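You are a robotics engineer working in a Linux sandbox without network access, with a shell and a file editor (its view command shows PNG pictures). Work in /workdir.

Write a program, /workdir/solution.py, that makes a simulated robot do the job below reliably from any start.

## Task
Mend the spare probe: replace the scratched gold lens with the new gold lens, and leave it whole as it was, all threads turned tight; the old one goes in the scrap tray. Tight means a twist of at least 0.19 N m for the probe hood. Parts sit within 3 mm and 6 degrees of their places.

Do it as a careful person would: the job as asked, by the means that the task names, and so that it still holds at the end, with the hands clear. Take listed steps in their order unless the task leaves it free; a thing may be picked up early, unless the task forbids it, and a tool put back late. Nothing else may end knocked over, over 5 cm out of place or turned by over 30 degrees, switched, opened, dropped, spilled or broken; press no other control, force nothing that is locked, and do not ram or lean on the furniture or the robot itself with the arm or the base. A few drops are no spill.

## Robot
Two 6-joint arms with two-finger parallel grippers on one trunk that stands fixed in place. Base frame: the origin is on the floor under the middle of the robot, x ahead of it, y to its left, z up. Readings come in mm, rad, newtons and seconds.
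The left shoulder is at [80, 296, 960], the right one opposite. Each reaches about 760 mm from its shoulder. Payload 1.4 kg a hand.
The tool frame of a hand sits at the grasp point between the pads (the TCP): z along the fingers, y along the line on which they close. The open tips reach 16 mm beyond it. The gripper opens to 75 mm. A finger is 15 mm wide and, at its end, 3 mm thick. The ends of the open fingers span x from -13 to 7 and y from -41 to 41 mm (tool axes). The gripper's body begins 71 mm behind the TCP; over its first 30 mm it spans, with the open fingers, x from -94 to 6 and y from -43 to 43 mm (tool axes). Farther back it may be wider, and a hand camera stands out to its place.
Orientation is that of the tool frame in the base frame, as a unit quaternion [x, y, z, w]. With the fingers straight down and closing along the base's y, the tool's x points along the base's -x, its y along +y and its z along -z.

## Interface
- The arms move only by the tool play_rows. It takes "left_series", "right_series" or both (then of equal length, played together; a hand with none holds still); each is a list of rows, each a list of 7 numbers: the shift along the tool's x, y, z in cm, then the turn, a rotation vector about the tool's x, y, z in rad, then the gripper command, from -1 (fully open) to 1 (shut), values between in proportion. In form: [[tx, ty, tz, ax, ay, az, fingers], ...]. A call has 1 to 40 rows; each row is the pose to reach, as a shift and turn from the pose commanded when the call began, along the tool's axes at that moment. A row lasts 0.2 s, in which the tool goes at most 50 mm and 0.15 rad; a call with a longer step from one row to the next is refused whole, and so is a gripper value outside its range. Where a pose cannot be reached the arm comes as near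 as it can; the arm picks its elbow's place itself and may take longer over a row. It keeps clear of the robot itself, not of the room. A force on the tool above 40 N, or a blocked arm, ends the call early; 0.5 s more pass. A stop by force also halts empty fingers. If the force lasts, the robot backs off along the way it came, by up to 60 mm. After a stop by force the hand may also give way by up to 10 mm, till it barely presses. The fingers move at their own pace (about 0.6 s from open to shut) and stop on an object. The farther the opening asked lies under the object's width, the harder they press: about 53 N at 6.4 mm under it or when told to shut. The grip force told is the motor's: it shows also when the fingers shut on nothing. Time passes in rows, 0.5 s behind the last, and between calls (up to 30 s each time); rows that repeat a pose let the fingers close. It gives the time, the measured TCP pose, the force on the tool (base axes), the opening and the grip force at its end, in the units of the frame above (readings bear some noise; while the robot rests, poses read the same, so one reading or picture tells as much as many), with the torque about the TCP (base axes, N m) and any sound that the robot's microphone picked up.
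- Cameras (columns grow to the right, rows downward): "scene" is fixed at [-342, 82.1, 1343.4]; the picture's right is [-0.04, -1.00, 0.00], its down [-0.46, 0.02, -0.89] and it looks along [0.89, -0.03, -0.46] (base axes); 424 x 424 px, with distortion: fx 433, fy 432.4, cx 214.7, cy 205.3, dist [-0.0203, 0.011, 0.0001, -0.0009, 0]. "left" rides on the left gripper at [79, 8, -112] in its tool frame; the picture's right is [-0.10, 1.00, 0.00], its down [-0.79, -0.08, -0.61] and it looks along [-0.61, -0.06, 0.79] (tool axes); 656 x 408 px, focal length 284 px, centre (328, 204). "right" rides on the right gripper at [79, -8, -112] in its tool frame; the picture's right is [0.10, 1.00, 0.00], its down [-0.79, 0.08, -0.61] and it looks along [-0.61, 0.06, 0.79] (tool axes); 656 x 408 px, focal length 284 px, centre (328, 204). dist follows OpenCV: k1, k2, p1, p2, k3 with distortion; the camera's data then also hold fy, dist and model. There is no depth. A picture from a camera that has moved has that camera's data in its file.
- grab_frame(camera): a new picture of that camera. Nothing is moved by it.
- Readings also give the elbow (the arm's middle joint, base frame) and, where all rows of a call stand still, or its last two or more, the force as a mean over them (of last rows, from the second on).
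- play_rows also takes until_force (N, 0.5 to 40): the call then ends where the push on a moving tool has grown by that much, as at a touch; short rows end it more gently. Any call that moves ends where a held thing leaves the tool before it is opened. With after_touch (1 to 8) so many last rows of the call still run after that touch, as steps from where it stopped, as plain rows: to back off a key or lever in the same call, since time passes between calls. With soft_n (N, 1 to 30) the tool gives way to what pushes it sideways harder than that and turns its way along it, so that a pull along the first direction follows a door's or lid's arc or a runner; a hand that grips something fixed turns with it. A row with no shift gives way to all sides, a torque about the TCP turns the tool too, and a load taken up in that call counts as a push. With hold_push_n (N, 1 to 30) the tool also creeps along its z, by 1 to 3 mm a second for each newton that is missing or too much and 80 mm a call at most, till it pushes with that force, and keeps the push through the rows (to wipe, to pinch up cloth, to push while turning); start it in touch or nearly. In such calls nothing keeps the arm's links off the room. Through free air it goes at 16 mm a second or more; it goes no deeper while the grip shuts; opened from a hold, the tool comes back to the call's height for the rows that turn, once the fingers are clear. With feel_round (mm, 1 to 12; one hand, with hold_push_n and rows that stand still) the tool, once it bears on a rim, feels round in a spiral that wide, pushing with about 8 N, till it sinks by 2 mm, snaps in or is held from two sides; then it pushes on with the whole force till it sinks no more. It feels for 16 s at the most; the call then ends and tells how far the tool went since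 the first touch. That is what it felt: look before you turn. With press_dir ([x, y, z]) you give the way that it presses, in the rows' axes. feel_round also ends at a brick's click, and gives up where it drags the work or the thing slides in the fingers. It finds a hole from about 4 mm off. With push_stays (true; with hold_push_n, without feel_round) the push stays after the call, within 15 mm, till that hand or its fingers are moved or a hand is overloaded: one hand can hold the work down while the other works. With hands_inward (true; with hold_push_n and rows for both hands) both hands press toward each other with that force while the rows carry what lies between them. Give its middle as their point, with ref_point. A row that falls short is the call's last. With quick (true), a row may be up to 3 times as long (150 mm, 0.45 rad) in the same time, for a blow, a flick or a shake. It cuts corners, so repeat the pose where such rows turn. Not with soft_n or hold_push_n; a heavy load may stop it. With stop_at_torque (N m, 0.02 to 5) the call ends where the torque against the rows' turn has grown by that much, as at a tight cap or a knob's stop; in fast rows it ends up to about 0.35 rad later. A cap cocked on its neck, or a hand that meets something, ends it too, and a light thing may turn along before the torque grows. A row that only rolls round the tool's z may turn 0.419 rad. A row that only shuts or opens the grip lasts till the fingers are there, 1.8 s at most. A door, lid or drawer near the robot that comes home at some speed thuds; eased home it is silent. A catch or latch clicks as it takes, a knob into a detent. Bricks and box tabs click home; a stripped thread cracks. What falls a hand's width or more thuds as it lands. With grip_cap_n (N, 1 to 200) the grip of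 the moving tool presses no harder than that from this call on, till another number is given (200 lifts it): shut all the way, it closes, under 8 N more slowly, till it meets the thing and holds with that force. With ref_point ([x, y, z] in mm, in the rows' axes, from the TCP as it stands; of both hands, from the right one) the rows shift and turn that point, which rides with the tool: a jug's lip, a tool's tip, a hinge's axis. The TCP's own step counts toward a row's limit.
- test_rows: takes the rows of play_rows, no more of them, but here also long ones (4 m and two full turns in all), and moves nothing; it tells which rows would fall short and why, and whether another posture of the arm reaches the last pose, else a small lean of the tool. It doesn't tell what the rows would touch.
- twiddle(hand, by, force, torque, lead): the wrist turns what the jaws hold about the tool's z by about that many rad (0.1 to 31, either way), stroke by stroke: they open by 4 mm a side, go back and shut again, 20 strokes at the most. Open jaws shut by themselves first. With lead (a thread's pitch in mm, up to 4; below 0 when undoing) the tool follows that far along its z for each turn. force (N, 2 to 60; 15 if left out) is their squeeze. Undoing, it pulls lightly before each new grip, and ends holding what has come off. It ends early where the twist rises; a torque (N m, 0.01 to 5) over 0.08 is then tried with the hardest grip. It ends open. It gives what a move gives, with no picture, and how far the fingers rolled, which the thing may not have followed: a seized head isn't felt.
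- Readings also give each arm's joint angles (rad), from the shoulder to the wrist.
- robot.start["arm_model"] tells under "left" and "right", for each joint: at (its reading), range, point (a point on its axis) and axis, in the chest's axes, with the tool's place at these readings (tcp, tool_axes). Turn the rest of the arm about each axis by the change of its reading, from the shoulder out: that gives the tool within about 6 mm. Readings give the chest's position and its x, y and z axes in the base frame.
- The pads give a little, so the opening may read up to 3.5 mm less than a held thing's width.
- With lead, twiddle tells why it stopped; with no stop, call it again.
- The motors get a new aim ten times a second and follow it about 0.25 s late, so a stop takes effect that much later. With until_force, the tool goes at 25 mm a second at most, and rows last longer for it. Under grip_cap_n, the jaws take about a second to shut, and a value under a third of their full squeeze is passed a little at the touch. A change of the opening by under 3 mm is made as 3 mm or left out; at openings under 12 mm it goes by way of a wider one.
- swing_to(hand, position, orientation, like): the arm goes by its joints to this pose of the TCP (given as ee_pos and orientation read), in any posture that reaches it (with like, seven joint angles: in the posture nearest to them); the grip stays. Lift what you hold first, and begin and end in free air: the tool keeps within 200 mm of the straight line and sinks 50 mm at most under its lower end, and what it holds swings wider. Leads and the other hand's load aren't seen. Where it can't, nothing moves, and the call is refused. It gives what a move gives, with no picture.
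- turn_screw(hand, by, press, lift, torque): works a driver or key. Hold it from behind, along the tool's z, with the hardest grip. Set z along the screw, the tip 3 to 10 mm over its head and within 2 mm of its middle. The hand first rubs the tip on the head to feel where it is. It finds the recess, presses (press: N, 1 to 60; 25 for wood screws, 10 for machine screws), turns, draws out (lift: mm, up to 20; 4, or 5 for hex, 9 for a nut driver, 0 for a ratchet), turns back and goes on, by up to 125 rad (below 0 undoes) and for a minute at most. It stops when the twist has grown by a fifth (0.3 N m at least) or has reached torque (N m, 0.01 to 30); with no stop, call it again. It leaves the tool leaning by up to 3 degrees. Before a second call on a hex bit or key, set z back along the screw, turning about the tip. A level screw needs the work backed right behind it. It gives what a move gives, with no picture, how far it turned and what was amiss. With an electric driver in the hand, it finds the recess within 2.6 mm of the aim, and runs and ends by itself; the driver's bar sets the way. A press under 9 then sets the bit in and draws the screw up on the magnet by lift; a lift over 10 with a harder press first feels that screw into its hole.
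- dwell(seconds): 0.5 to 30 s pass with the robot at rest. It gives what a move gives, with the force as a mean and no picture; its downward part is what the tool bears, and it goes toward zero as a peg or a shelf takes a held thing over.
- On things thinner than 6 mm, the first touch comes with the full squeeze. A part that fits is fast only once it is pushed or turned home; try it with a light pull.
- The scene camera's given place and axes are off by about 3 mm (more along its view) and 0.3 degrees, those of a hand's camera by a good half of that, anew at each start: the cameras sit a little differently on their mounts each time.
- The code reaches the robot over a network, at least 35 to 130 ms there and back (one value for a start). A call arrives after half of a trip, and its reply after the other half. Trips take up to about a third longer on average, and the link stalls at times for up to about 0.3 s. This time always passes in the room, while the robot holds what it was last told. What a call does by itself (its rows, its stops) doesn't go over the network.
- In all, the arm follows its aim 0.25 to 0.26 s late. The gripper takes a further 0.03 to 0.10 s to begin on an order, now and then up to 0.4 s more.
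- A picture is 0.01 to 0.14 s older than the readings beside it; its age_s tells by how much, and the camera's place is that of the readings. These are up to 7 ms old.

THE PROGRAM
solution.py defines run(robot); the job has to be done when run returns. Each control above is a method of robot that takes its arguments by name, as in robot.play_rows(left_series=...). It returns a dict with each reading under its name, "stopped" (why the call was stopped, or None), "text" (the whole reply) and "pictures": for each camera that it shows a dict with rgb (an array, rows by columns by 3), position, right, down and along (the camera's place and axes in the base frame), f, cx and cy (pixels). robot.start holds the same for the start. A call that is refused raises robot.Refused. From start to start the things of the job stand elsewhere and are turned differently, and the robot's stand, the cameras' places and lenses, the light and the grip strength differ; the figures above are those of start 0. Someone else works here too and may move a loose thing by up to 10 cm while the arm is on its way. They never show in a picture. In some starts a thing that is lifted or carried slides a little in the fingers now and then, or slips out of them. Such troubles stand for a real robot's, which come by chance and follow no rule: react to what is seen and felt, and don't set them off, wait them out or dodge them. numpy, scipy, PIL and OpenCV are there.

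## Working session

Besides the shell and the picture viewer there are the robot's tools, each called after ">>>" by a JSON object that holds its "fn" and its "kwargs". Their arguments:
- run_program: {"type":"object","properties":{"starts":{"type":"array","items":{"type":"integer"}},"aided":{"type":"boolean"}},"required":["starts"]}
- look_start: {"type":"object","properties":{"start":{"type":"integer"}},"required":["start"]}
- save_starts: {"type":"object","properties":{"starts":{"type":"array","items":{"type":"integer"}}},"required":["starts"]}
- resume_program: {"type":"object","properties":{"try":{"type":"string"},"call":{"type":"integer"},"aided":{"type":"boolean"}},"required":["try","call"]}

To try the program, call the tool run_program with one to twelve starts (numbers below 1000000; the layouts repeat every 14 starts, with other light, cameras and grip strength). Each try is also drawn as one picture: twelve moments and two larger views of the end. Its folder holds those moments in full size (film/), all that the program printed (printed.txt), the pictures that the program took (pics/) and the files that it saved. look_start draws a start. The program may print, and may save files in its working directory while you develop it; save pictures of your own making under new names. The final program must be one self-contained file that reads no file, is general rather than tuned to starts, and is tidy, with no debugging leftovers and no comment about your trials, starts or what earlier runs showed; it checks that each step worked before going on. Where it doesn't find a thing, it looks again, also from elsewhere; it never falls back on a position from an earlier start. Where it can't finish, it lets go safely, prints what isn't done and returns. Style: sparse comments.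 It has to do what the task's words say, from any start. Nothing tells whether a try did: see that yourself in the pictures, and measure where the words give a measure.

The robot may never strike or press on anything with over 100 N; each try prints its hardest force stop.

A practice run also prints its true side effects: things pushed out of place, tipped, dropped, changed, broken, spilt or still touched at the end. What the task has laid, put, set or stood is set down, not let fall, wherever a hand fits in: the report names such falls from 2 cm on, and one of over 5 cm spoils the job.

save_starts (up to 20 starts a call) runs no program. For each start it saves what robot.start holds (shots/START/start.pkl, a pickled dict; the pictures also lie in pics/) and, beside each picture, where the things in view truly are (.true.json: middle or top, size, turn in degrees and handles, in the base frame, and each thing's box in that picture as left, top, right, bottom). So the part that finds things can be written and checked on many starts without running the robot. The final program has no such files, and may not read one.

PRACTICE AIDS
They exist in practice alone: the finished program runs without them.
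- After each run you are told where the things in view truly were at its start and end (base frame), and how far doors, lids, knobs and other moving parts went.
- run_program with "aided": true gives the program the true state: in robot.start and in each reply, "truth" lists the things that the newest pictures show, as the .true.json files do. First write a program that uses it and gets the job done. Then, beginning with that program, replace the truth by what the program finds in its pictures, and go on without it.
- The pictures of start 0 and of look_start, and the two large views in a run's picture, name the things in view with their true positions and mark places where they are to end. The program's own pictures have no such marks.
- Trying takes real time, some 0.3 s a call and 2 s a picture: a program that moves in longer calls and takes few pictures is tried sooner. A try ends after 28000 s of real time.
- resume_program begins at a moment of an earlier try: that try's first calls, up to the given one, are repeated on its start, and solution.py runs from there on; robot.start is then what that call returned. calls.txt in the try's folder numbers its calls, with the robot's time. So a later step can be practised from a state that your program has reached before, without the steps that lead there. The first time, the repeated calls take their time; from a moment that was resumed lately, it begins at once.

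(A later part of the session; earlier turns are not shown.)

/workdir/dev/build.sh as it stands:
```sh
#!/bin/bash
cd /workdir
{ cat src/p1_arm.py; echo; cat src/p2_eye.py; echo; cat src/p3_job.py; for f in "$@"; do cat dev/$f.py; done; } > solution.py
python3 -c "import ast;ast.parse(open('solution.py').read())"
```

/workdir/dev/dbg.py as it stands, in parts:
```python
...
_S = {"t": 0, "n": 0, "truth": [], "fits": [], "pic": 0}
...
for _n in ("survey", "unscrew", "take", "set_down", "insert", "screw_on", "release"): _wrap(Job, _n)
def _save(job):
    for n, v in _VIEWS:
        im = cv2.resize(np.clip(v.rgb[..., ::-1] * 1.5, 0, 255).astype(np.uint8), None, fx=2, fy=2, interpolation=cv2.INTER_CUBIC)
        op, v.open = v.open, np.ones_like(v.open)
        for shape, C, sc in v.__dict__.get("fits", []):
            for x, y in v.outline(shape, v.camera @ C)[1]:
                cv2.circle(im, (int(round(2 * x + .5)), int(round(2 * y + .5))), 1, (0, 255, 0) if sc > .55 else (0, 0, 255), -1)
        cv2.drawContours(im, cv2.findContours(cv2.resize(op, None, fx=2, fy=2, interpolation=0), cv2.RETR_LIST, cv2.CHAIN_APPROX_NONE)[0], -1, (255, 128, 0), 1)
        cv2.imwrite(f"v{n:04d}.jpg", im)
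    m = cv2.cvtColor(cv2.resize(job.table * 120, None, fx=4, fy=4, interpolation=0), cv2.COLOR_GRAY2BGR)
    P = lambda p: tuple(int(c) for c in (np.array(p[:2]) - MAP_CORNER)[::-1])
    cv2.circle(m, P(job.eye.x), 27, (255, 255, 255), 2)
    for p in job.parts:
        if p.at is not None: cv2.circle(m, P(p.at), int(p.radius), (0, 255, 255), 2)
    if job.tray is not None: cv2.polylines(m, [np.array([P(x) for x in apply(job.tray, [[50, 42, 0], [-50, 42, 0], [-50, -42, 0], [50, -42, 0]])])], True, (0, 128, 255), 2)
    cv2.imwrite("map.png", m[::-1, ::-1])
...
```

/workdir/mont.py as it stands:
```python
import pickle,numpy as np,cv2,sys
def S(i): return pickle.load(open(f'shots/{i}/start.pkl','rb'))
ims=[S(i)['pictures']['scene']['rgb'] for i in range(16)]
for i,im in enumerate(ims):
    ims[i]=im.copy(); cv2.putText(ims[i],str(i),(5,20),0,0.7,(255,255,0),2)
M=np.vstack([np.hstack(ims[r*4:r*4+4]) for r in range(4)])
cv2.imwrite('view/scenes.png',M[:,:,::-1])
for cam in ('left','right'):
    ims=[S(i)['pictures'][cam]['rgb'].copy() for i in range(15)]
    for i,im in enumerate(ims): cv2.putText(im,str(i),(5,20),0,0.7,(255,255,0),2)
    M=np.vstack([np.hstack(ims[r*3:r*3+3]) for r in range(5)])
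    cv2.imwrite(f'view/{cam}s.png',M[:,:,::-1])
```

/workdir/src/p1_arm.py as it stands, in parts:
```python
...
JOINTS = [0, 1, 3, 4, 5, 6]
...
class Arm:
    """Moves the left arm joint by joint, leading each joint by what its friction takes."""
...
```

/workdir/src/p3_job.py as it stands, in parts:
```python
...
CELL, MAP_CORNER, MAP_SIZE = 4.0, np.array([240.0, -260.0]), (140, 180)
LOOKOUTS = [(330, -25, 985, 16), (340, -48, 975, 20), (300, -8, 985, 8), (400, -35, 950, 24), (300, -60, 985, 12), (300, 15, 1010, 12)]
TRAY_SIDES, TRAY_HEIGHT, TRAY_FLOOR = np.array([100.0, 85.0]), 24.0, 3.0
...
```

```bash
cd /workdir && cut -c1-230 runs/011_start0/printed.txt | head -230
```

```text
[   1    1.2] >> survey
[   4    4.9] look 1 [] probe [0. 0.] off [  0. -40.  50. -45.   0.   0.] 
        T probe hood: [442.0, 159.0, 837.0] z[805.0, 869.0] tilt 0 yaw -45.0 
        T red stop ring: [442.0, 159.0, 849.0] z[839.0, 860.0] tilt 0 yaw -45.0 
        T gold lens: [500.0, -53.0, 750.0] z[740.0, 761.0] tilt 0 yaw 78.0
[   4    4.9] tray True [456.6  42.6]
[   4    4.9] refit new lens True 0.82 [508.8 -43.9 761. ] [509.8 -44.5 759.2]
[   7    9.2] look 2 ['0.87'] probe [450.4 163.1] off [  2.2 -19.4  29.4 -31.1   5.7 -47.9]
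[  10   14.5] look 3 ['0.92'] probe [454.3 159.9] off [ -9.   -6.1   3.  -34.4  -0.2 -47.3]
[  10   14.5] >> unscrew
[  14   20.5] look 4 ['0.90'] probe [452.7 159.3] off [ -2.2   4.4  -4.1 -32.4  -4.3 -49.1]
[  17   27.8] look 5 ['0.85'] probe [452.3 163.1] off [ -8.6   2.7  -6.  -27.1  -1.  -46.6]
[  20   33.1] look 6 ['0.89'] probe [452.2 163.7] off [ -8.2   2.1  -2.8 -30.   -3.6 -46.1]
[  23   37.3] look 7 ['0.85'] probe [452.3 163.6] off [ -9.7   1.7  -4.7 -30.8  -3.7 -47.7]
[  25   41.8] look 8 ['0.89'] probe [452.4 163.5] off [-11.5   2.4  -5.4 -32.6  -2.4 -48.2]
[  29   54.3] stroke 0 1.26
[  33   57.8] look 9 ['0.93'] probe [452.4 163.5] off [-14.1   2.7  -5.3 -31.2  -1.5 -48.2] 
        T probe hood: [442.0, 159.0, 838.0] z[805.0, 870.0] tilt 0 yaw 135.0
[  38   78.0] stroke 1 0.92
[  46  102.2] stroke 2 0.91
[  55  127.2] stroke 3 0.95
[  64  152.4] stroke 4 1.04
[  72  175.9] stroke 5 0.88
[  83  203.8] stroke 6 0.89
[  91  227.4] stroke 7 1.02
[  99  251.1] stroke 8 2.74
[ 107  274.7] stroke 9 4.1
[ 112  285.3] spot hood [396.  292.  804.8]
[ 112  285.3] pitch hood 16.0
[ 112  285.3] >> take hood 0.28 3
[ 116  289.9] look 10 ['0.88'] probe [452.3 163.5] off [-13.6   2.9  -5.1 -28.8  -2.  -48.2] 
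        T probe hood: [442.0, 159.0, 841.0] z[809.0, 873.0] tilt 0 yaw -47.0
[ 121  296.0] look 11 ['0.93'] probe [452.4 163.5] off [-12.4   2.5  -6.3 -29.   -3.3 -48.8]
[ 124  300.2] look 12 ['0.83'] probe [452.4 163.5] off [-11.1   3.7  -6.1 -29.2  -5.3 -48. ]
[ 132  313.0] look 13 ['0.97', '0.90'] probe [452.5 163.4] off [-11.7   4.3  -6.8 -27.2  -2.8 -48.4] held [ -3.    1.3 185.9] lean [ 1.6 -0.7] hold [ -9.6  -0.2 -19.8] 
        T probe hood: [438.0, 161.0, 893.0] z[860.0, 927.0] tilt 2 yaw -47.0 
        T blue lens: [442.0, 159.0, 834.0] z[824.0, 845.0] tilt 0 yaw -45.0 
        T scratched gold lens: [442.0, 159.0, 819.0] z[809.0, 830.0] tilt 0 yaw -45.0
[ 132  313.0] >> set_down [396.  292.  804.8]
[ 136  319.5] look 14 ['0.91'] probe [452.5 163.4] off [-11.3   4.2  -6.8 -27.8  -2.7 -48.3] held [-61.7 128.9  94.5] lean [ 1.4 -0.1] hold [ -9.5  -0.2 -19.8] 
        T probe hood: [382.0, 287.0, 804.0] z[771.0, 837.0] tilt 1 yaw -29.0
[ 138  322.6] lower 1.1 [-5.2 -0.  -1.3]
[ 139  323.6] lower -0.4 [-5.3 -0.  -1.4]
[ 140  324.6] lower -1.9 [-5.2 -0.  -1.5]
[ 141  325.7] lower -3.4 [-5.1 -0.  -1.6]
[ 142  326.7] lower -4.9 [-5.1  0.3 -1.6]
[ 143  327.7] lower -6.4 [-5.1  0.1 -1.7]
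[ 143  327.7] >> release
[ 147  332.4] look 15 [] probe [452.5 163.4] off [-11.3   4.2  -6.8 -27.8  -2.7 -48.3] 
        T probe hood: [382.0, 287.0, 772.0] z[740.0, 805.0] tilt 0 yaw -29.0
[ 147  332.4] refit hood True 0.86 [391.2 292.1 803.6] [390.8 292.2 803.7]
[ 147  332.4] spot stop ring and blue lens [336. 100. 776.]
[ 147  332.4] pitch stop ring and blue lens 16.0
[ 147  332.4] >> take stop ring and blue lens 0.28 1
[ 152  340.0] look 16 ['0.89'] probe [452.5 163.4] off [ -7.7   2.4  -8.8 -23.5   0.1 -46.7]
[ 156  344.7] look 17 ['0.86'] probe [452.5 163.4] off [-10.3   2.1  -8.7 -24.   -0.2 -46.6]
[ 161  351.7] look 18 ['0.85'] probe [452.6 163.4] off [ -9.7   4.   -9.7 -22.7   3.6 -47.1]
[ 167  360.4] look 19 ['0.77', '0.79'] probe [452.6 163.3] off [-12.1   5.1  -9.9 -23.8  -0.  -46.9] held [ -3.5   1.1 130.8] lean [ 0.5 -0.3] hold [-5.6 -0.5 -7.3] 
        T red stop ring: [439.0, 160.0, 860.0] z[849.0, 871.0] tilt 1 yaw -45.0 
        T blue lens: [438.0, 160.0, 845.0] z[834.0, 856.0] tilt 1 yaw -45.0
[ 167  360.4] >> set_down [336. 100. 776.]
[ 170  365.1] look 20 ['0.81'] probe [452.6 163.3] off [-10.8   4.5 -10.3 -22.9  -0.3 -47.2] held [-121.4  -61.4   67.4] lean [ 0.7 -0.3] hold [-5.7 -0.5 -7.3] 
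        T red stop ring: [322.0, 101.0, 796.0] z[786.0, 807.0] tilt 1 yaw -62.0 
        T blue lens: [321.0, 101.0, 781.0] z[771.0, 792.0] tilt 1 yaw -62.0
[ 172  368.3] lower 2.7 [-4.6  2.6  0.6]
[ 173  369.3] lower 1.2 [-4.6  2.5  0.5]
[ 174  370.4] lower -0.3 [-4.5  2.4  0.4]
[ 175  371.4] lower -1.8 [-4.4  2.3  0.3]
[ 176  372.4] lower -3.3 [-4.2  2.4  0.3]
[ 177  373.5] lower -4.8 [-3.8  2.3  0.3]
[ 177  373.5] >> release
[ 181  378.6] look 21 [] probe [452.6 163.3] off [-10.8   4.5 -10.3 -22.9  -0.5 -47.2] 
        T red stop ring: [322.0, 101.0, 765.0] z[755.0, 776.0] tilt 0 yaw -62.0 
        T blue lens: [322.0, 101.0, 750.0] z[740.0, 761.0] tilt 0 yaw -62.0
[ 181  378.6] refit stop ring and blue lens True 0.82 [332.1 101.6 776.7] [332.7 101.1 776.3]
[ 181  378.6] pitch scratched lens 16.0
[ 181  378.6] >> take scratched lens 0.28 0
[ 186  386.2] look 22 ['0.85'] probe [452.7 163.4] off [-14.4   6.6 -15.8 -17.9  -0.3 -48.4]
[ 189  389.5] look 23 ['0.86'] probe [452.7 163.4] off [-14.8   8.  -17.2 -16.3  -0.4 -48.5]
[ 192  392.9] look 24 ['0.81'] probe [452.7 163.4] off [-14.1   8.7 -18.1 -15.4  -2.  -49.3]
[ 200  404.5] look 25 ['0.68', '0.87'] probe [452.7 163.4] off [-14.6   9.  -17.6 -16.   -2.3 -49.1] held [ -4.1   1.  103.2] lean [ 3.2 -1.5] hold [-1.6 -0.5  4.8] 
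        T scratched gold lens: [438.0, 160.0, 832.0] z[821.0, 842.0] tilt 1 yaw -46.0
[ 200  404.5] >> set_down [456.6  42.6 764. ]
[ 203  410.2] look 26 ['0.65'] probe [452.7 163.4] off [-11.7   8.7 -18.  -15.8  -1.2 -48.4] held [   2.1 -121.7   59.9] lean [ 0.1 -0. ] hold [-1.6 -0.6  4.7] 
        T scratched gold lens: [445.0, 38.0, 788.0] z[776.0, 799.0] tilt 3 yaw 21.0
[ 205  413.5] lower 5.5 [-2.6  1.9  2.9]
[ 206  414.5] lower 4.0 [-2.7  1.8  2.7]
[ 207  415.6] lower 2.5 [-2.7  1.7  2.7]
[ 208  416.6] lower 1.0 [-2.6  1.6  2.6]
[ 209  417.6] lower -0.5 [-2.6  1.6  2.5]
[ 210  418.7] lower -2.0 [-2.2  1.8  2.4]
[ 211  419.7] lower -3.5 [-2.4  1.4  2.4]
[ 211  419.7] >> release
[ 215  423.8] look 27 [] probe [452.7 163.4] off [-11.7   8.7 -18.  -15.8  -1.2 -48.4] 
        T scratched gold lens: [445.0, 41.0, 754.0] z[744.0, 765.0] tilt 0 yaw 18.0
[ 215  423.8] refit scratched lens True 0.75 [454.4  43.7 767.1] [455.4  43.7 766.9]
[ 215  423.8] pitch new lens 24.0
[ 215  423.8] >> take new lens 0.42
[ 220  433.0] look 28 [] probe [452.7 163.4] off [-11.7   8.7 -18.  -15.8  -1.2 -48.4]
[ 220  433.0] refit new lens True 0.91 [509.8 -44.5 759.2] [512.5 -50.5 761.1]
[ 223  436.2] look 29 [] probe [452.7 163.4] off [-11.7   8.7 -18.  -15.8  -1.2 -48.4]
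[ 223  436.2] refit new lens True 0.88 [512.5 -50.5 761.1] [511.5 -51.8 761.3]
[ 229  444.1] look 30 [] probe [452.7 163.4] off [-11.7   8.7 -18.  -15.8  -1.2 -48.4]
[ 229  444.1] refit new lens True 0.82 [511.5 -51.8 761.3] [512.  -53.2 761.7]
[ 242  462.9] look 31 ['0.84'] probe [452.7 163.4] off [-11.7   8.7 -18.  -15.8  -1.2 -48.4] held [  57.  -214.7   27.9] lean [-0.1  0.2] hold [-3.2 -0.6  3.9] 
        T gold lens: [497.0, -52.0, 754.0] z[744.0, 765.0] tilt 1 yaw 78.0
[ 242  462.9] >> insert 1
[ 246  470.2] look 32 ['0.76', '0.84'] probe [452.8 163.4] off [-15.5   8.7 -17.9 -16.2  -1.  -49.8] held [ -1.3   1.5 113.3] lean [ 0.4 -0.8] hold [-3.5 -0.6  4.5] 
        T gold lens: [439.0, 161.0, 844.0] z[833.0, 855.0] tilt 1 yaw 96.0
[ 248  472.4] look 33 ['0.77', '0.86'] probe [452.8 163.5] off [-12.8   8.2 -17.9 -18.8  -2.7 -50.7] held [-3.1  2.1 99.4] lean [ 0.8 -0.7] hold [-3.  -0.6  3.8] 
        T gold lens: [438.0, 162.0, 830.0] z[819.0, 841.0] tilt 1 yaw 96.0
[ 248  472.4] line_up [-3.1  2.1  1.3] [0.7 0.8 0.1]
[ 253  478.5] look 34 ['0.79', '0.87'] probe [452.8 163.6] off [-15.2   7.6 -16.9 -18.4  -4.9 -48.4] held [ 0.2  0.3 97.9] lean [ 0.6 -0.9] hold [-3.2 -0.6  4.2] 
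        T gold lens: [441.0, 160.0, 829.0] z[818.0, 839.0] tilt 1 yaw 97.0
[ 253  478.5] line_up [ 0.2  0.2 -0.2] [0.9 0.6 0.5]
[ 254  479.7] lower 6.7 [-2.3  1.1  4.8]
[ 255  480.8] lower 5.2 [-2.   1.5  4.8]
[ 256  481.8] lower 3.7 [-2.   1.1  4.8]
[ 257  482.8] lower 2.2 [-1.9  0.9  4.7]
[ 258  483.9] lower 0.7 [-1.5  0.5  4.5]
[ 259  484.9] lower -0.8 [-1.1  0.7  4.4]
[ 259  484.9] inserted 4.37
[ 260  484.9] look 35 ['0.74', '0.83'] probe [452.8 163.6] off [-15.9   7.5 -16.5 -19.1  -4.7 -49.2] held [-1.3  1.1 94.5] lean [ 1.8 -0.5] hold [-3.  -0.6  3.6] 
        T gold lens: [439.0, 161.0, 825.0] z[814.0, 836.0] tilt 2 yaw 97.0
[ 260  484.9] >> release
[ 264  489.2] look 36 ['0.58'] probe [452.6 163.7] off [-16.5   8.  -12.1 -23.   -5.5 -49.5] 
        T gold lens: [441.0, 159.0, 823.0] z[807.0, 840.0] tilt 17 yaw 94.0
[ 264  489.2] pitch stop ring and blue lens 16.0
[ 264  489.2] >> take stop ring and blue lens 0.28
[ 268  495.4] look 37 [] probe [452.6 163.7] off [-13.8   7.2 -13.  -22.3  -4.9 -49.2]
[ 268  495.4] refit stop ring and blue lens True 0.81 [332.7 101.1 776.3] [333.4 103.1 775.1]
[ 271  498.6] look 38 [] probe [452.6 163.7] off [-13.8   7.2 -13.  -22.3  -4.9 -48.8]
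[ 271  498.6] refit stop ring and blue lens True 0.78 [333.4 103.1 775.1] [333.4 101.9 775. ]
[ 275  503.9] look 39 [] probe [452.6 163.7] off [-13.8   7.2 -13.  -22.3  -4.2 -48.7]
[ 275  503.9] refit stop ring and blue lens True 0.85 [333.4 101.9 775. ] [332.7 102.  775.3]
[ 282  514.1] look 40 ['0.67'] probe [452.6 163.7] off [-13.8   7.2 -13.  -22.3  -4.2 -48.6] held [-122.4  -60.5   55.5] lean [0.6 0.1] hold [ -5.    0.  -12.4] 
        T red stop ring: [321.0, 101.0, 781.0] z[771.0, 792.0] tilt 0 yaw -62.0 
        T blue lens: [321.0, 101.0, 766.0] z[756.0, 777.0] tilt 0 yaw -62.0
[ 282  514.1] >> insert 3
[ 286  520.6] look 41 ['0.62', '0.64'] probe [452.4 163.7] off [-12.2   7.8 -18.1 -15.8  -2.8 -48.8] held [  1.2  -1.2 144. ] lean [ 1.4 -0.6] hold [ -6.4   0.  -10.2] 
        T red stop ring: [443.0, 157.0, 872.0] z[861.0, 883.0] tilt 1 yaw -45.0 
        T blue lens: [443.0, 158.0, 857.0] z[846.0, 868.0] tilt 1 yaw -45.0
[ 288  522.9] look 42 ['0.73', '0.83'] probe [452.6 163.8] off [-10.7   7.5 -12.7 -21.5  -3.9 -48.9] held [ -3.7   0.2 127. ] lean [-0.7 -0.8] hold [-6.3 -0.4 -9.7] 
        T red stop ring: [439.0, 159.0, 856.0] z[845.0, 867.0] tilt 1 yaw -45.0 
        T blue lens: [439.0, 159.0, 841.0] z[830.0, 852.0] tilt 2 yaw -45.0 
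        T gold lens: [442.0, 159.0, 819.0] z[809.0, 830.0] tilt 0 yaw 93.0
[ 288  522.9] line_up [-3.6  0.3 -1.2] [ 0.8 -0.7 -0.2]
[ 294  530.3] look 43 ['0.63', '0.83'] probe [452.6 163.8] off [-11.7   6.1 -13.  -21.3  -4.1 -48.5] held [ -0.    0.  129.1] lean [ 0.4 -0.2] hold [ -6.3  -0.4 -10. ] 
        T red stop ring: [443.0, 159.0, 858.0] z[847.0, 869.0] tilt 2 yaw -45.0 
        T blue lens: [443.0, 159.0, 843.0] z[832.0, 854.0] tilt 2 yaw -45.0
[ 294  530.3] line_up [-0.1  0.1  0.9] [0.2 0.4 0. ]
[ 295  531.6] lower 7.9 [-0.9 -0.1  5.2]
[ 296  532.6] lower 6.4 [-1.1 -0.5  4.9]
[ 297  533.6] lower 4.9 [-1.4 -0.7  4.5]
[ 298  534.7] lower 3.4 [-2.  -0.   3.2]
[ 299  535.7] lower 1.9 [-1.3 -0.7  1.3]
[ 300  536.8] lower 0.4 [-1.7 -0.6  0.6]
[ 301  537.8] lower -1.1 [-1.5 -0.3  0.5]
[ 302  538.8] lower -2.6 [-1.6 -0.4  0.4]
[ 303  539.9] lower -4.1 [-1.4 -0.2  0.4]
[ 303  539.9] inserted 0.39
[ 304  539.9] look 44 ['0.81', '0.87'] probe [452.6 163.8] off [-13.1   5.8 -14.  -22.1  -3.7 -48.3] held [ -0.4   0.1 119.8] lean [-1.6  0.5] hold [-6.5 -0.5 -9.2] 
        T red stop ring: [442.0, 159.0, 850.0] z[839.0, 861.0] tilt 2 yaw -45.0 
        T blue lens: [442.0, 159.0, 835.0] z[824.0, 846.0] tilt 2 yaw -45.0
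[ 304  539.9] >> release
[ 308  544.1] look 45 ['0.87'] probe [452.6 163.8] off [-15.2   5.3 -12.2 -20.2  -3.8 -48.3] 
        T red stop ring: [442.0, 159.0, 849.0] z[839.0, 860.0] tilt 0 yaw -46.0 
        T blue lens: [442.0, 159.0, 834.0] z[824.0, 845.0] tilt 0 yaw -47.0
[ 308  544.1] >> take hood 0.28
[ 313  551.5] look 46 [] probe [452.6 163.8] off [-13.7   5.3 -12.8 -20.8  -3.7 -48.2]
[ 313  551.5] refit hood True 0.86 [390.8 292.2 803.7] [389.9 291.5 803.6]
[ 316  554.7] look 47 [] probe [452.6 163.8] off [-13.7   5.3 -12.8 -20.8  -3.6 -48.2]
[ 316  554.7] refit hood True 0.88 [389.9 291.5 803.6] [390.6 291.7 803.7]
[ 320  560.5] look 48 [] probe [452.6 163.8] off [-13.7   5.3 -12.8 -20.8  -3.6 -48.1]
[ 320  560.5] refit hood True 0.9 [390.6 291.7 803.7] [390.6 291.9 803.3]
[ 327  570.7] look 49 ['0.89'] probe [452.6 163.8] off [-13.7   5.3 -12.8 -20.8  -3.6 -48.1] held [-63.9 127.1  78. ] lean [ 1.  -0.3] hold [-10.2  -0.4 -21.1] 
        T probe hood: [379.0, 287.0, 786.0] z[754.0, 819.0] tilt 1 yaw -29.0
[ 327  570.7] >> screw_on
[ 331  577.8] look 50 ['0.97', '0.86'] probe [452.6 163.8] off [-11.    3.2 -10.5 -23.7  -5.9 -46.5] held [ -0.1  -1.  199.7] lean [0.  0.1] hold [-10.3  -0.4 -20.7] 
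        T probe hood: [442.0, 158.0, 907.0] z[875.0, 940.0] tilt 0 yaw -47.0
[ 331  577.8] line_up [-0.1 -1.   8.3] [-0.1  0.  -0. ]
[ 335  582.3] look 51 ['0.96', '0.85'] probe [452.6 163.8] off [-13.    3.7 -11.4 -23.2  -4.9 -46.7] held [  0.5   0.3 192. ] lean [-0.2 -0.7] hold [-10.4  -0.4 -20.7] 
        T probe hood: [442.0, 160.0, 899.0] z[867.0, 932.0] tilt 1 yaw -47.0
[ 335  582.3] line_up [0.6 0.6 0.6] [ 0.7 -0.2  0.2]
[ 337  585.1] look 52 ['0.97', '0.88'] probe [452.6 163.8] off [-13.1   3.5 -11.8 -23.3  -4.2 -48. ] held [ -0.7   0.9 153.2] lean [ 0.1 -0.2] hold [-10.3  -0.4 -20.8] 
        T probe hood: [441.0, 160.0, 861.0] z[828.0, 893.0] tilt 0 yaw -47.0
[ 337  585.1] line_up [-0.7  1.   3.8] [0.2 0.1 0.2]
[ 343  592.5] look 53 ['0.97', '0.84'] probe [452.7 163.8] off [-14.4   4.5 -11.  -22.3  -5.3 -48.3] held [ -0.6   0.3 148.2] lean [ 0.2 -0.7] hold [-10.3  -0.4 -20.8] 
        T probe hood: [441.0, 160.0, 855.0] z[823.0, 888.0] tilt 1 yaw -47.0
[ 343  592.5] line_up [-0.7  0.6 -1.2] [ 0.7  0.2 -0.2]
[ 350  601.3] look 54 ['0.97', '0.86'] probe [452.7 163.8] off [-15.3   4.2 -11.2 -22.7  -4.9 -49.2] held [ -0.1   0.2 149.7] lean [-0.1 -0.4] hold [-10.2  -0.4 -20.8] 
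        T probe hood: [442.0, 159.0, 857.0] z[825.0, 890.0] tilt 0 yaw -47.0
[ 350  601.3] line_up [-0.1  0.3  0.3] [ 0.4 -0.1  0. ]
[ 351  602.5] lower 14.8 [-2.5  0.6 12.8]
[ 352  603.5] lower 13.3 [-1.5  1.  12.2]
[ 353  604.6] lower 11.8 [-1.5  0.9 11.6]
[ 354  605.7] lower 10.3 [-1.7  0.5  9.5]
[ 355  606.7] lower 8.8 [-1.5  0.7  7.6]
[ 356  607.8] lower 7.3 [-2.3  0.8  6. ]
[ 357  608.8] lower 5.8 [-1.9  1.2  4.9]
[ 358  609.8] lower 4.3 [-1.4  1.   4.2]
[ 359  610.9] lower 2.8 [-1.1  0.7  2.5]
[ 360  611.9] lower 1.3 [-1.3  0.5  1.7]
[ 361  612.9] lower -0.2 [-0.1  0.6 -0.1]
[ 362  614.0] lower -1.7 [-0.3  0.  -0.2]
[ 363  615.0] lower -3.2 [-0.3  0.4 -0.2]
[ 364  616.0] lower -4.7 [-0.3  0.  -0.2]
[ 364  616.0] hood on -0.22
[ 372  636.7] stroke 0 False 0.04
[ 379  652.4] STOP play_rows stopped in row 5 (left hand): the torque grew by the amount asked; the commanded pose is now the measured one | t: 652.4 left_ee_pos: [441.9, 158.4, 849.3] left_orientation: [-0.539, 0.83, 0.081, 0.115
[ 379  652.4] stroke 1 True -0.08
[ 383  657.5] look 55 ['0.72'] probe [453.4 163.5] off [ -6.1  12.8  -7.2 -33.8   6.4 -45.5] 
        T probe hood: [442.0, 159.0, 841.0] z[808.0, 873.0] tilt 0 yaw 128.0
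[ 383  657.5] end cpu 9.54
```

View /workdir/runs/011_start0/film.png

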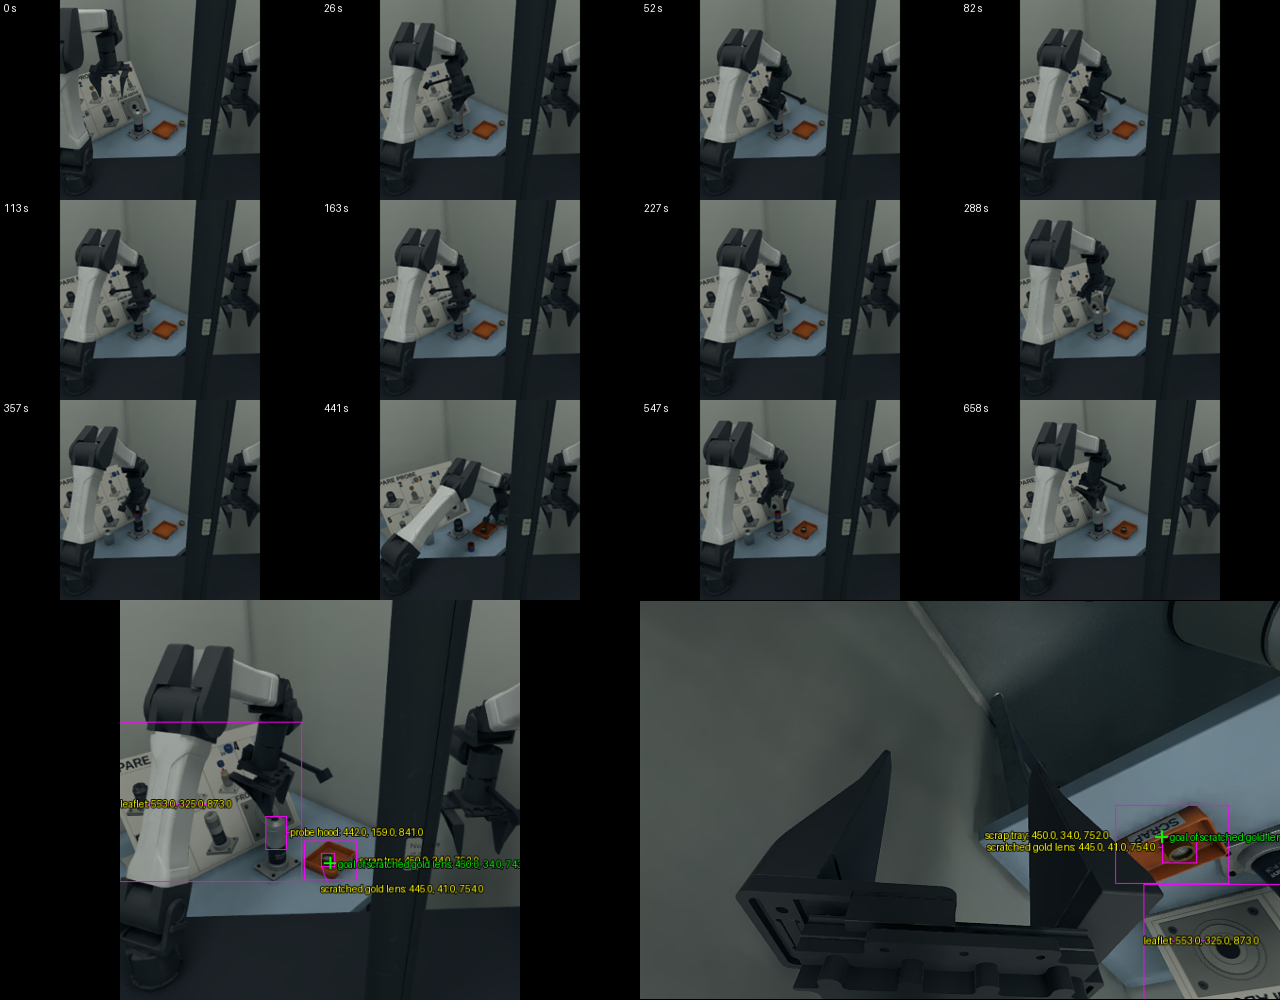

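```bash
cd /workdir && head -c 1500 runs/011_start0/calls.txt; echo; sed -n '253,256p' runs/011_start0/calls.txt | cut -c1-900; ls runs/011_start0 | head -20; ls runs/011_start0/pics | head
```

```text
1 1.2 s play_rows
2 3.5 s play_rows
3 4.9 s play_rows
4 5.0 s grab_frame
5 7.8 s play_rows
6 9.2 s play_rows
7 9.4 s grab_frame
8 13.1 s play_rows
9 14.5 s play_rows
10 14.6 s grab_frame
11 16.0 s play_rows
12 19.1 s play_rows
13 20.5 s play_rows
14 20.6 s grab_frame
15 26.4 s play_rows
16 27.8 s play_rows
17 28.0 s grab_frame
18 31.7 s play_rows
19 33.1 s play_rows
20 33.2 s grab_frame
21 34.7 s play_rows
22 37.3 s play_rows
23 37.5 s grab_frame
24 41.8 s play_rows
25 41.9 s grab_frame
26 43.4 s play_rows
27 45.0 s play_rows
28 52.5 s play_rows
29 54.3 s play_rows
30 55.8 s play_rows
31 56.8 s play_rows
32 57.8 s play_rows
33 57.9 s grab_frame
34 65.4 s play_rows
35 66.9 s play_rows
36 68.7 s play_rows
37 76.2 s play_rows
38 78.0 s play_rows
39 79.5 s play_rows
40 80.5 s play_rows
41 81.9 s play_rows
42 89.4 s play_rows
43 90.8 s play_rows
44 92.9 s play_rows
45 100.3 s play_rows
46 102.2 s play_rows
47 103.6 s play_rows
48 104.6 s play_rows
49 105.7 s play_rows
50 113.1 s play_rows
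51 114.6 s play_rows
52 116.0 s play_rows
53 117.8 s play_rows
54 125.3 s play_rows
55 127.2 s play_rows
56 128.6 s play_rows
57 129.7 s play_rows
58 130.7 s play_rows
59 138.2 s play_rows
60 139.6 s play_rows
61 141.0 s play_rows
62 143.1 s play_rows
63 150.5 s play_rows
64 152.4 s play_rows
65 153.8 s play_rows
66 154.8 s play_rows
67 155.9 s play_rows
68 163.4 s play_rows
69 164.8 s play_rows
70 166.6 s play_rows
71 174.1 s play_rows
72 175.9 s play_rows
73 177.4 s play_rows
74 178.4 s play_ro
253 478.6 s grab_frame
254 479.7 s play_rows
255 480.8 s play_rows
256 481.8 s play_rows
calls.txt
film
film.png
map.png
pics
printed.txt
solution.py
v0004.jpg
v0007.jpg
v0010.jpg
v0014.jpg
v0017.jpg
v0020.jpg
v0023.jpg
v0025.jpg
v0033.jpg
v0116.jpg
v0121.jpg
v0124.jpg
v0132.jpg
000_left.json
000_left.png
000_right.json
000_right.png
000_scene.json
000_scene.png
004_left.json
004_left.png
008_left.json
008_left.png
```

```bash
cd /workdir && python3 dev/mont.py runs/011_start0/v0004.jpg runs/011_start0/v0007.jpg runs/011_start0/v0010.jpg runs/011_start0/map.png -c 2 -s 0.6 -g 1
```

```text
(no output)
```

View /workdir/view/m.png

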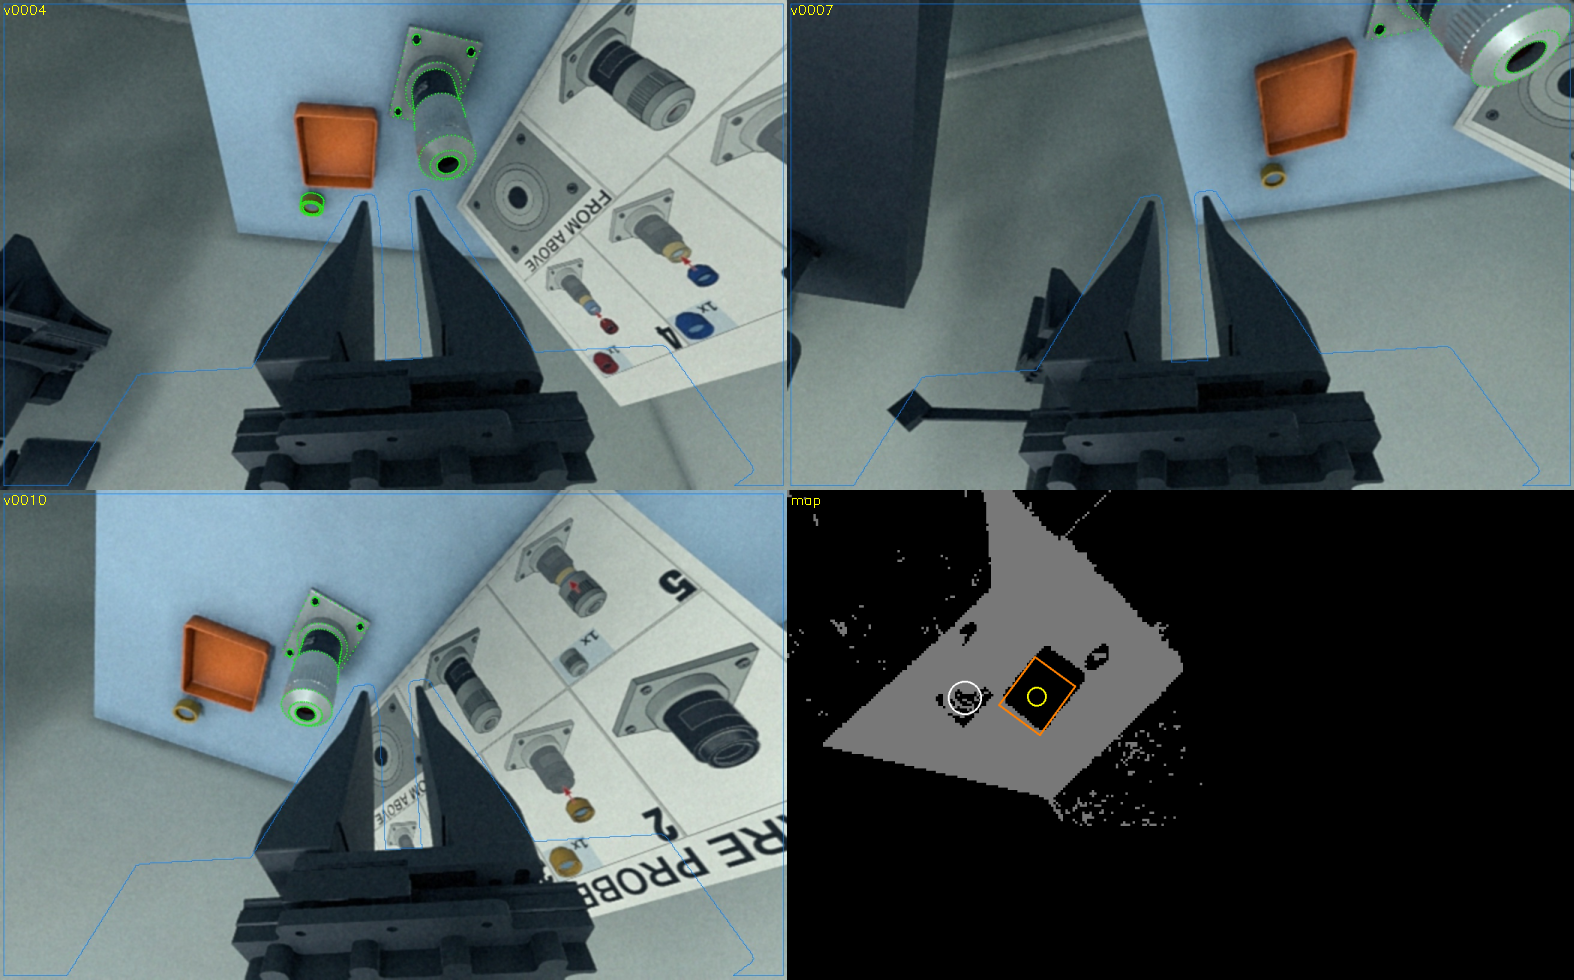

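```bash
cd /workdir && python3 - <<'EOF'
s=open('dev/dbg.py').read()
s=s.replace("def _save(job):\n","""_PLAYS = []
_play = Arm.play
def _p(self, aims, **k):
    a0, q0 = self.aim.copy(), self.q.copy()
    r = _play(self, aims, **k)
    rep = _S["rep"]
    fr = _sys._getframe(1); who = []
    while fr and len(who) < 4: who.append(fr.f_code.co_name); fr = fr.f_back
    _PLAYS.append(dict(n=_S["n"], a0=a0, q0=q0, aims=np.array(aims), q=self.q.copy(), ok=r, who=who, held=bool(_S["job"].held), width=self.width,
                       F=rep["left_ft_force"], M=rep["left_ft_torque"], lead=self.lead.copy(), qr=np.array(rep["left_joint angles"])[JOINTS]))
    return r
Arm.play = _p
def _save(job):
    _pk.dump(_PLAYS, open("plays.pkl", "wb"))
""")
open('dev/dbg.py','w').write(s)
s=open('src/p3_job.py').read()
s=s.replace("LOOKOUTS = [(330, -25, 985, 16), (340, -48, 975, 20), (300, -8, 985, 8), (400, -35, 950, 24), (300, -60, 985, 12), (300, 15, 1010, 12)]",
"LOOKOUTS = [(300, -12, 1000, 6), (300, -28, 1000, 10), (310, -45, 1000, 8), (420, -35, 980, 16), (260, -60, 1000, 6), (260, 10, 1010, 6)]")
open('src/p3_job.py','w').write(s)
EOF
dev/build.sh dbg
```

```text
(no output)
```

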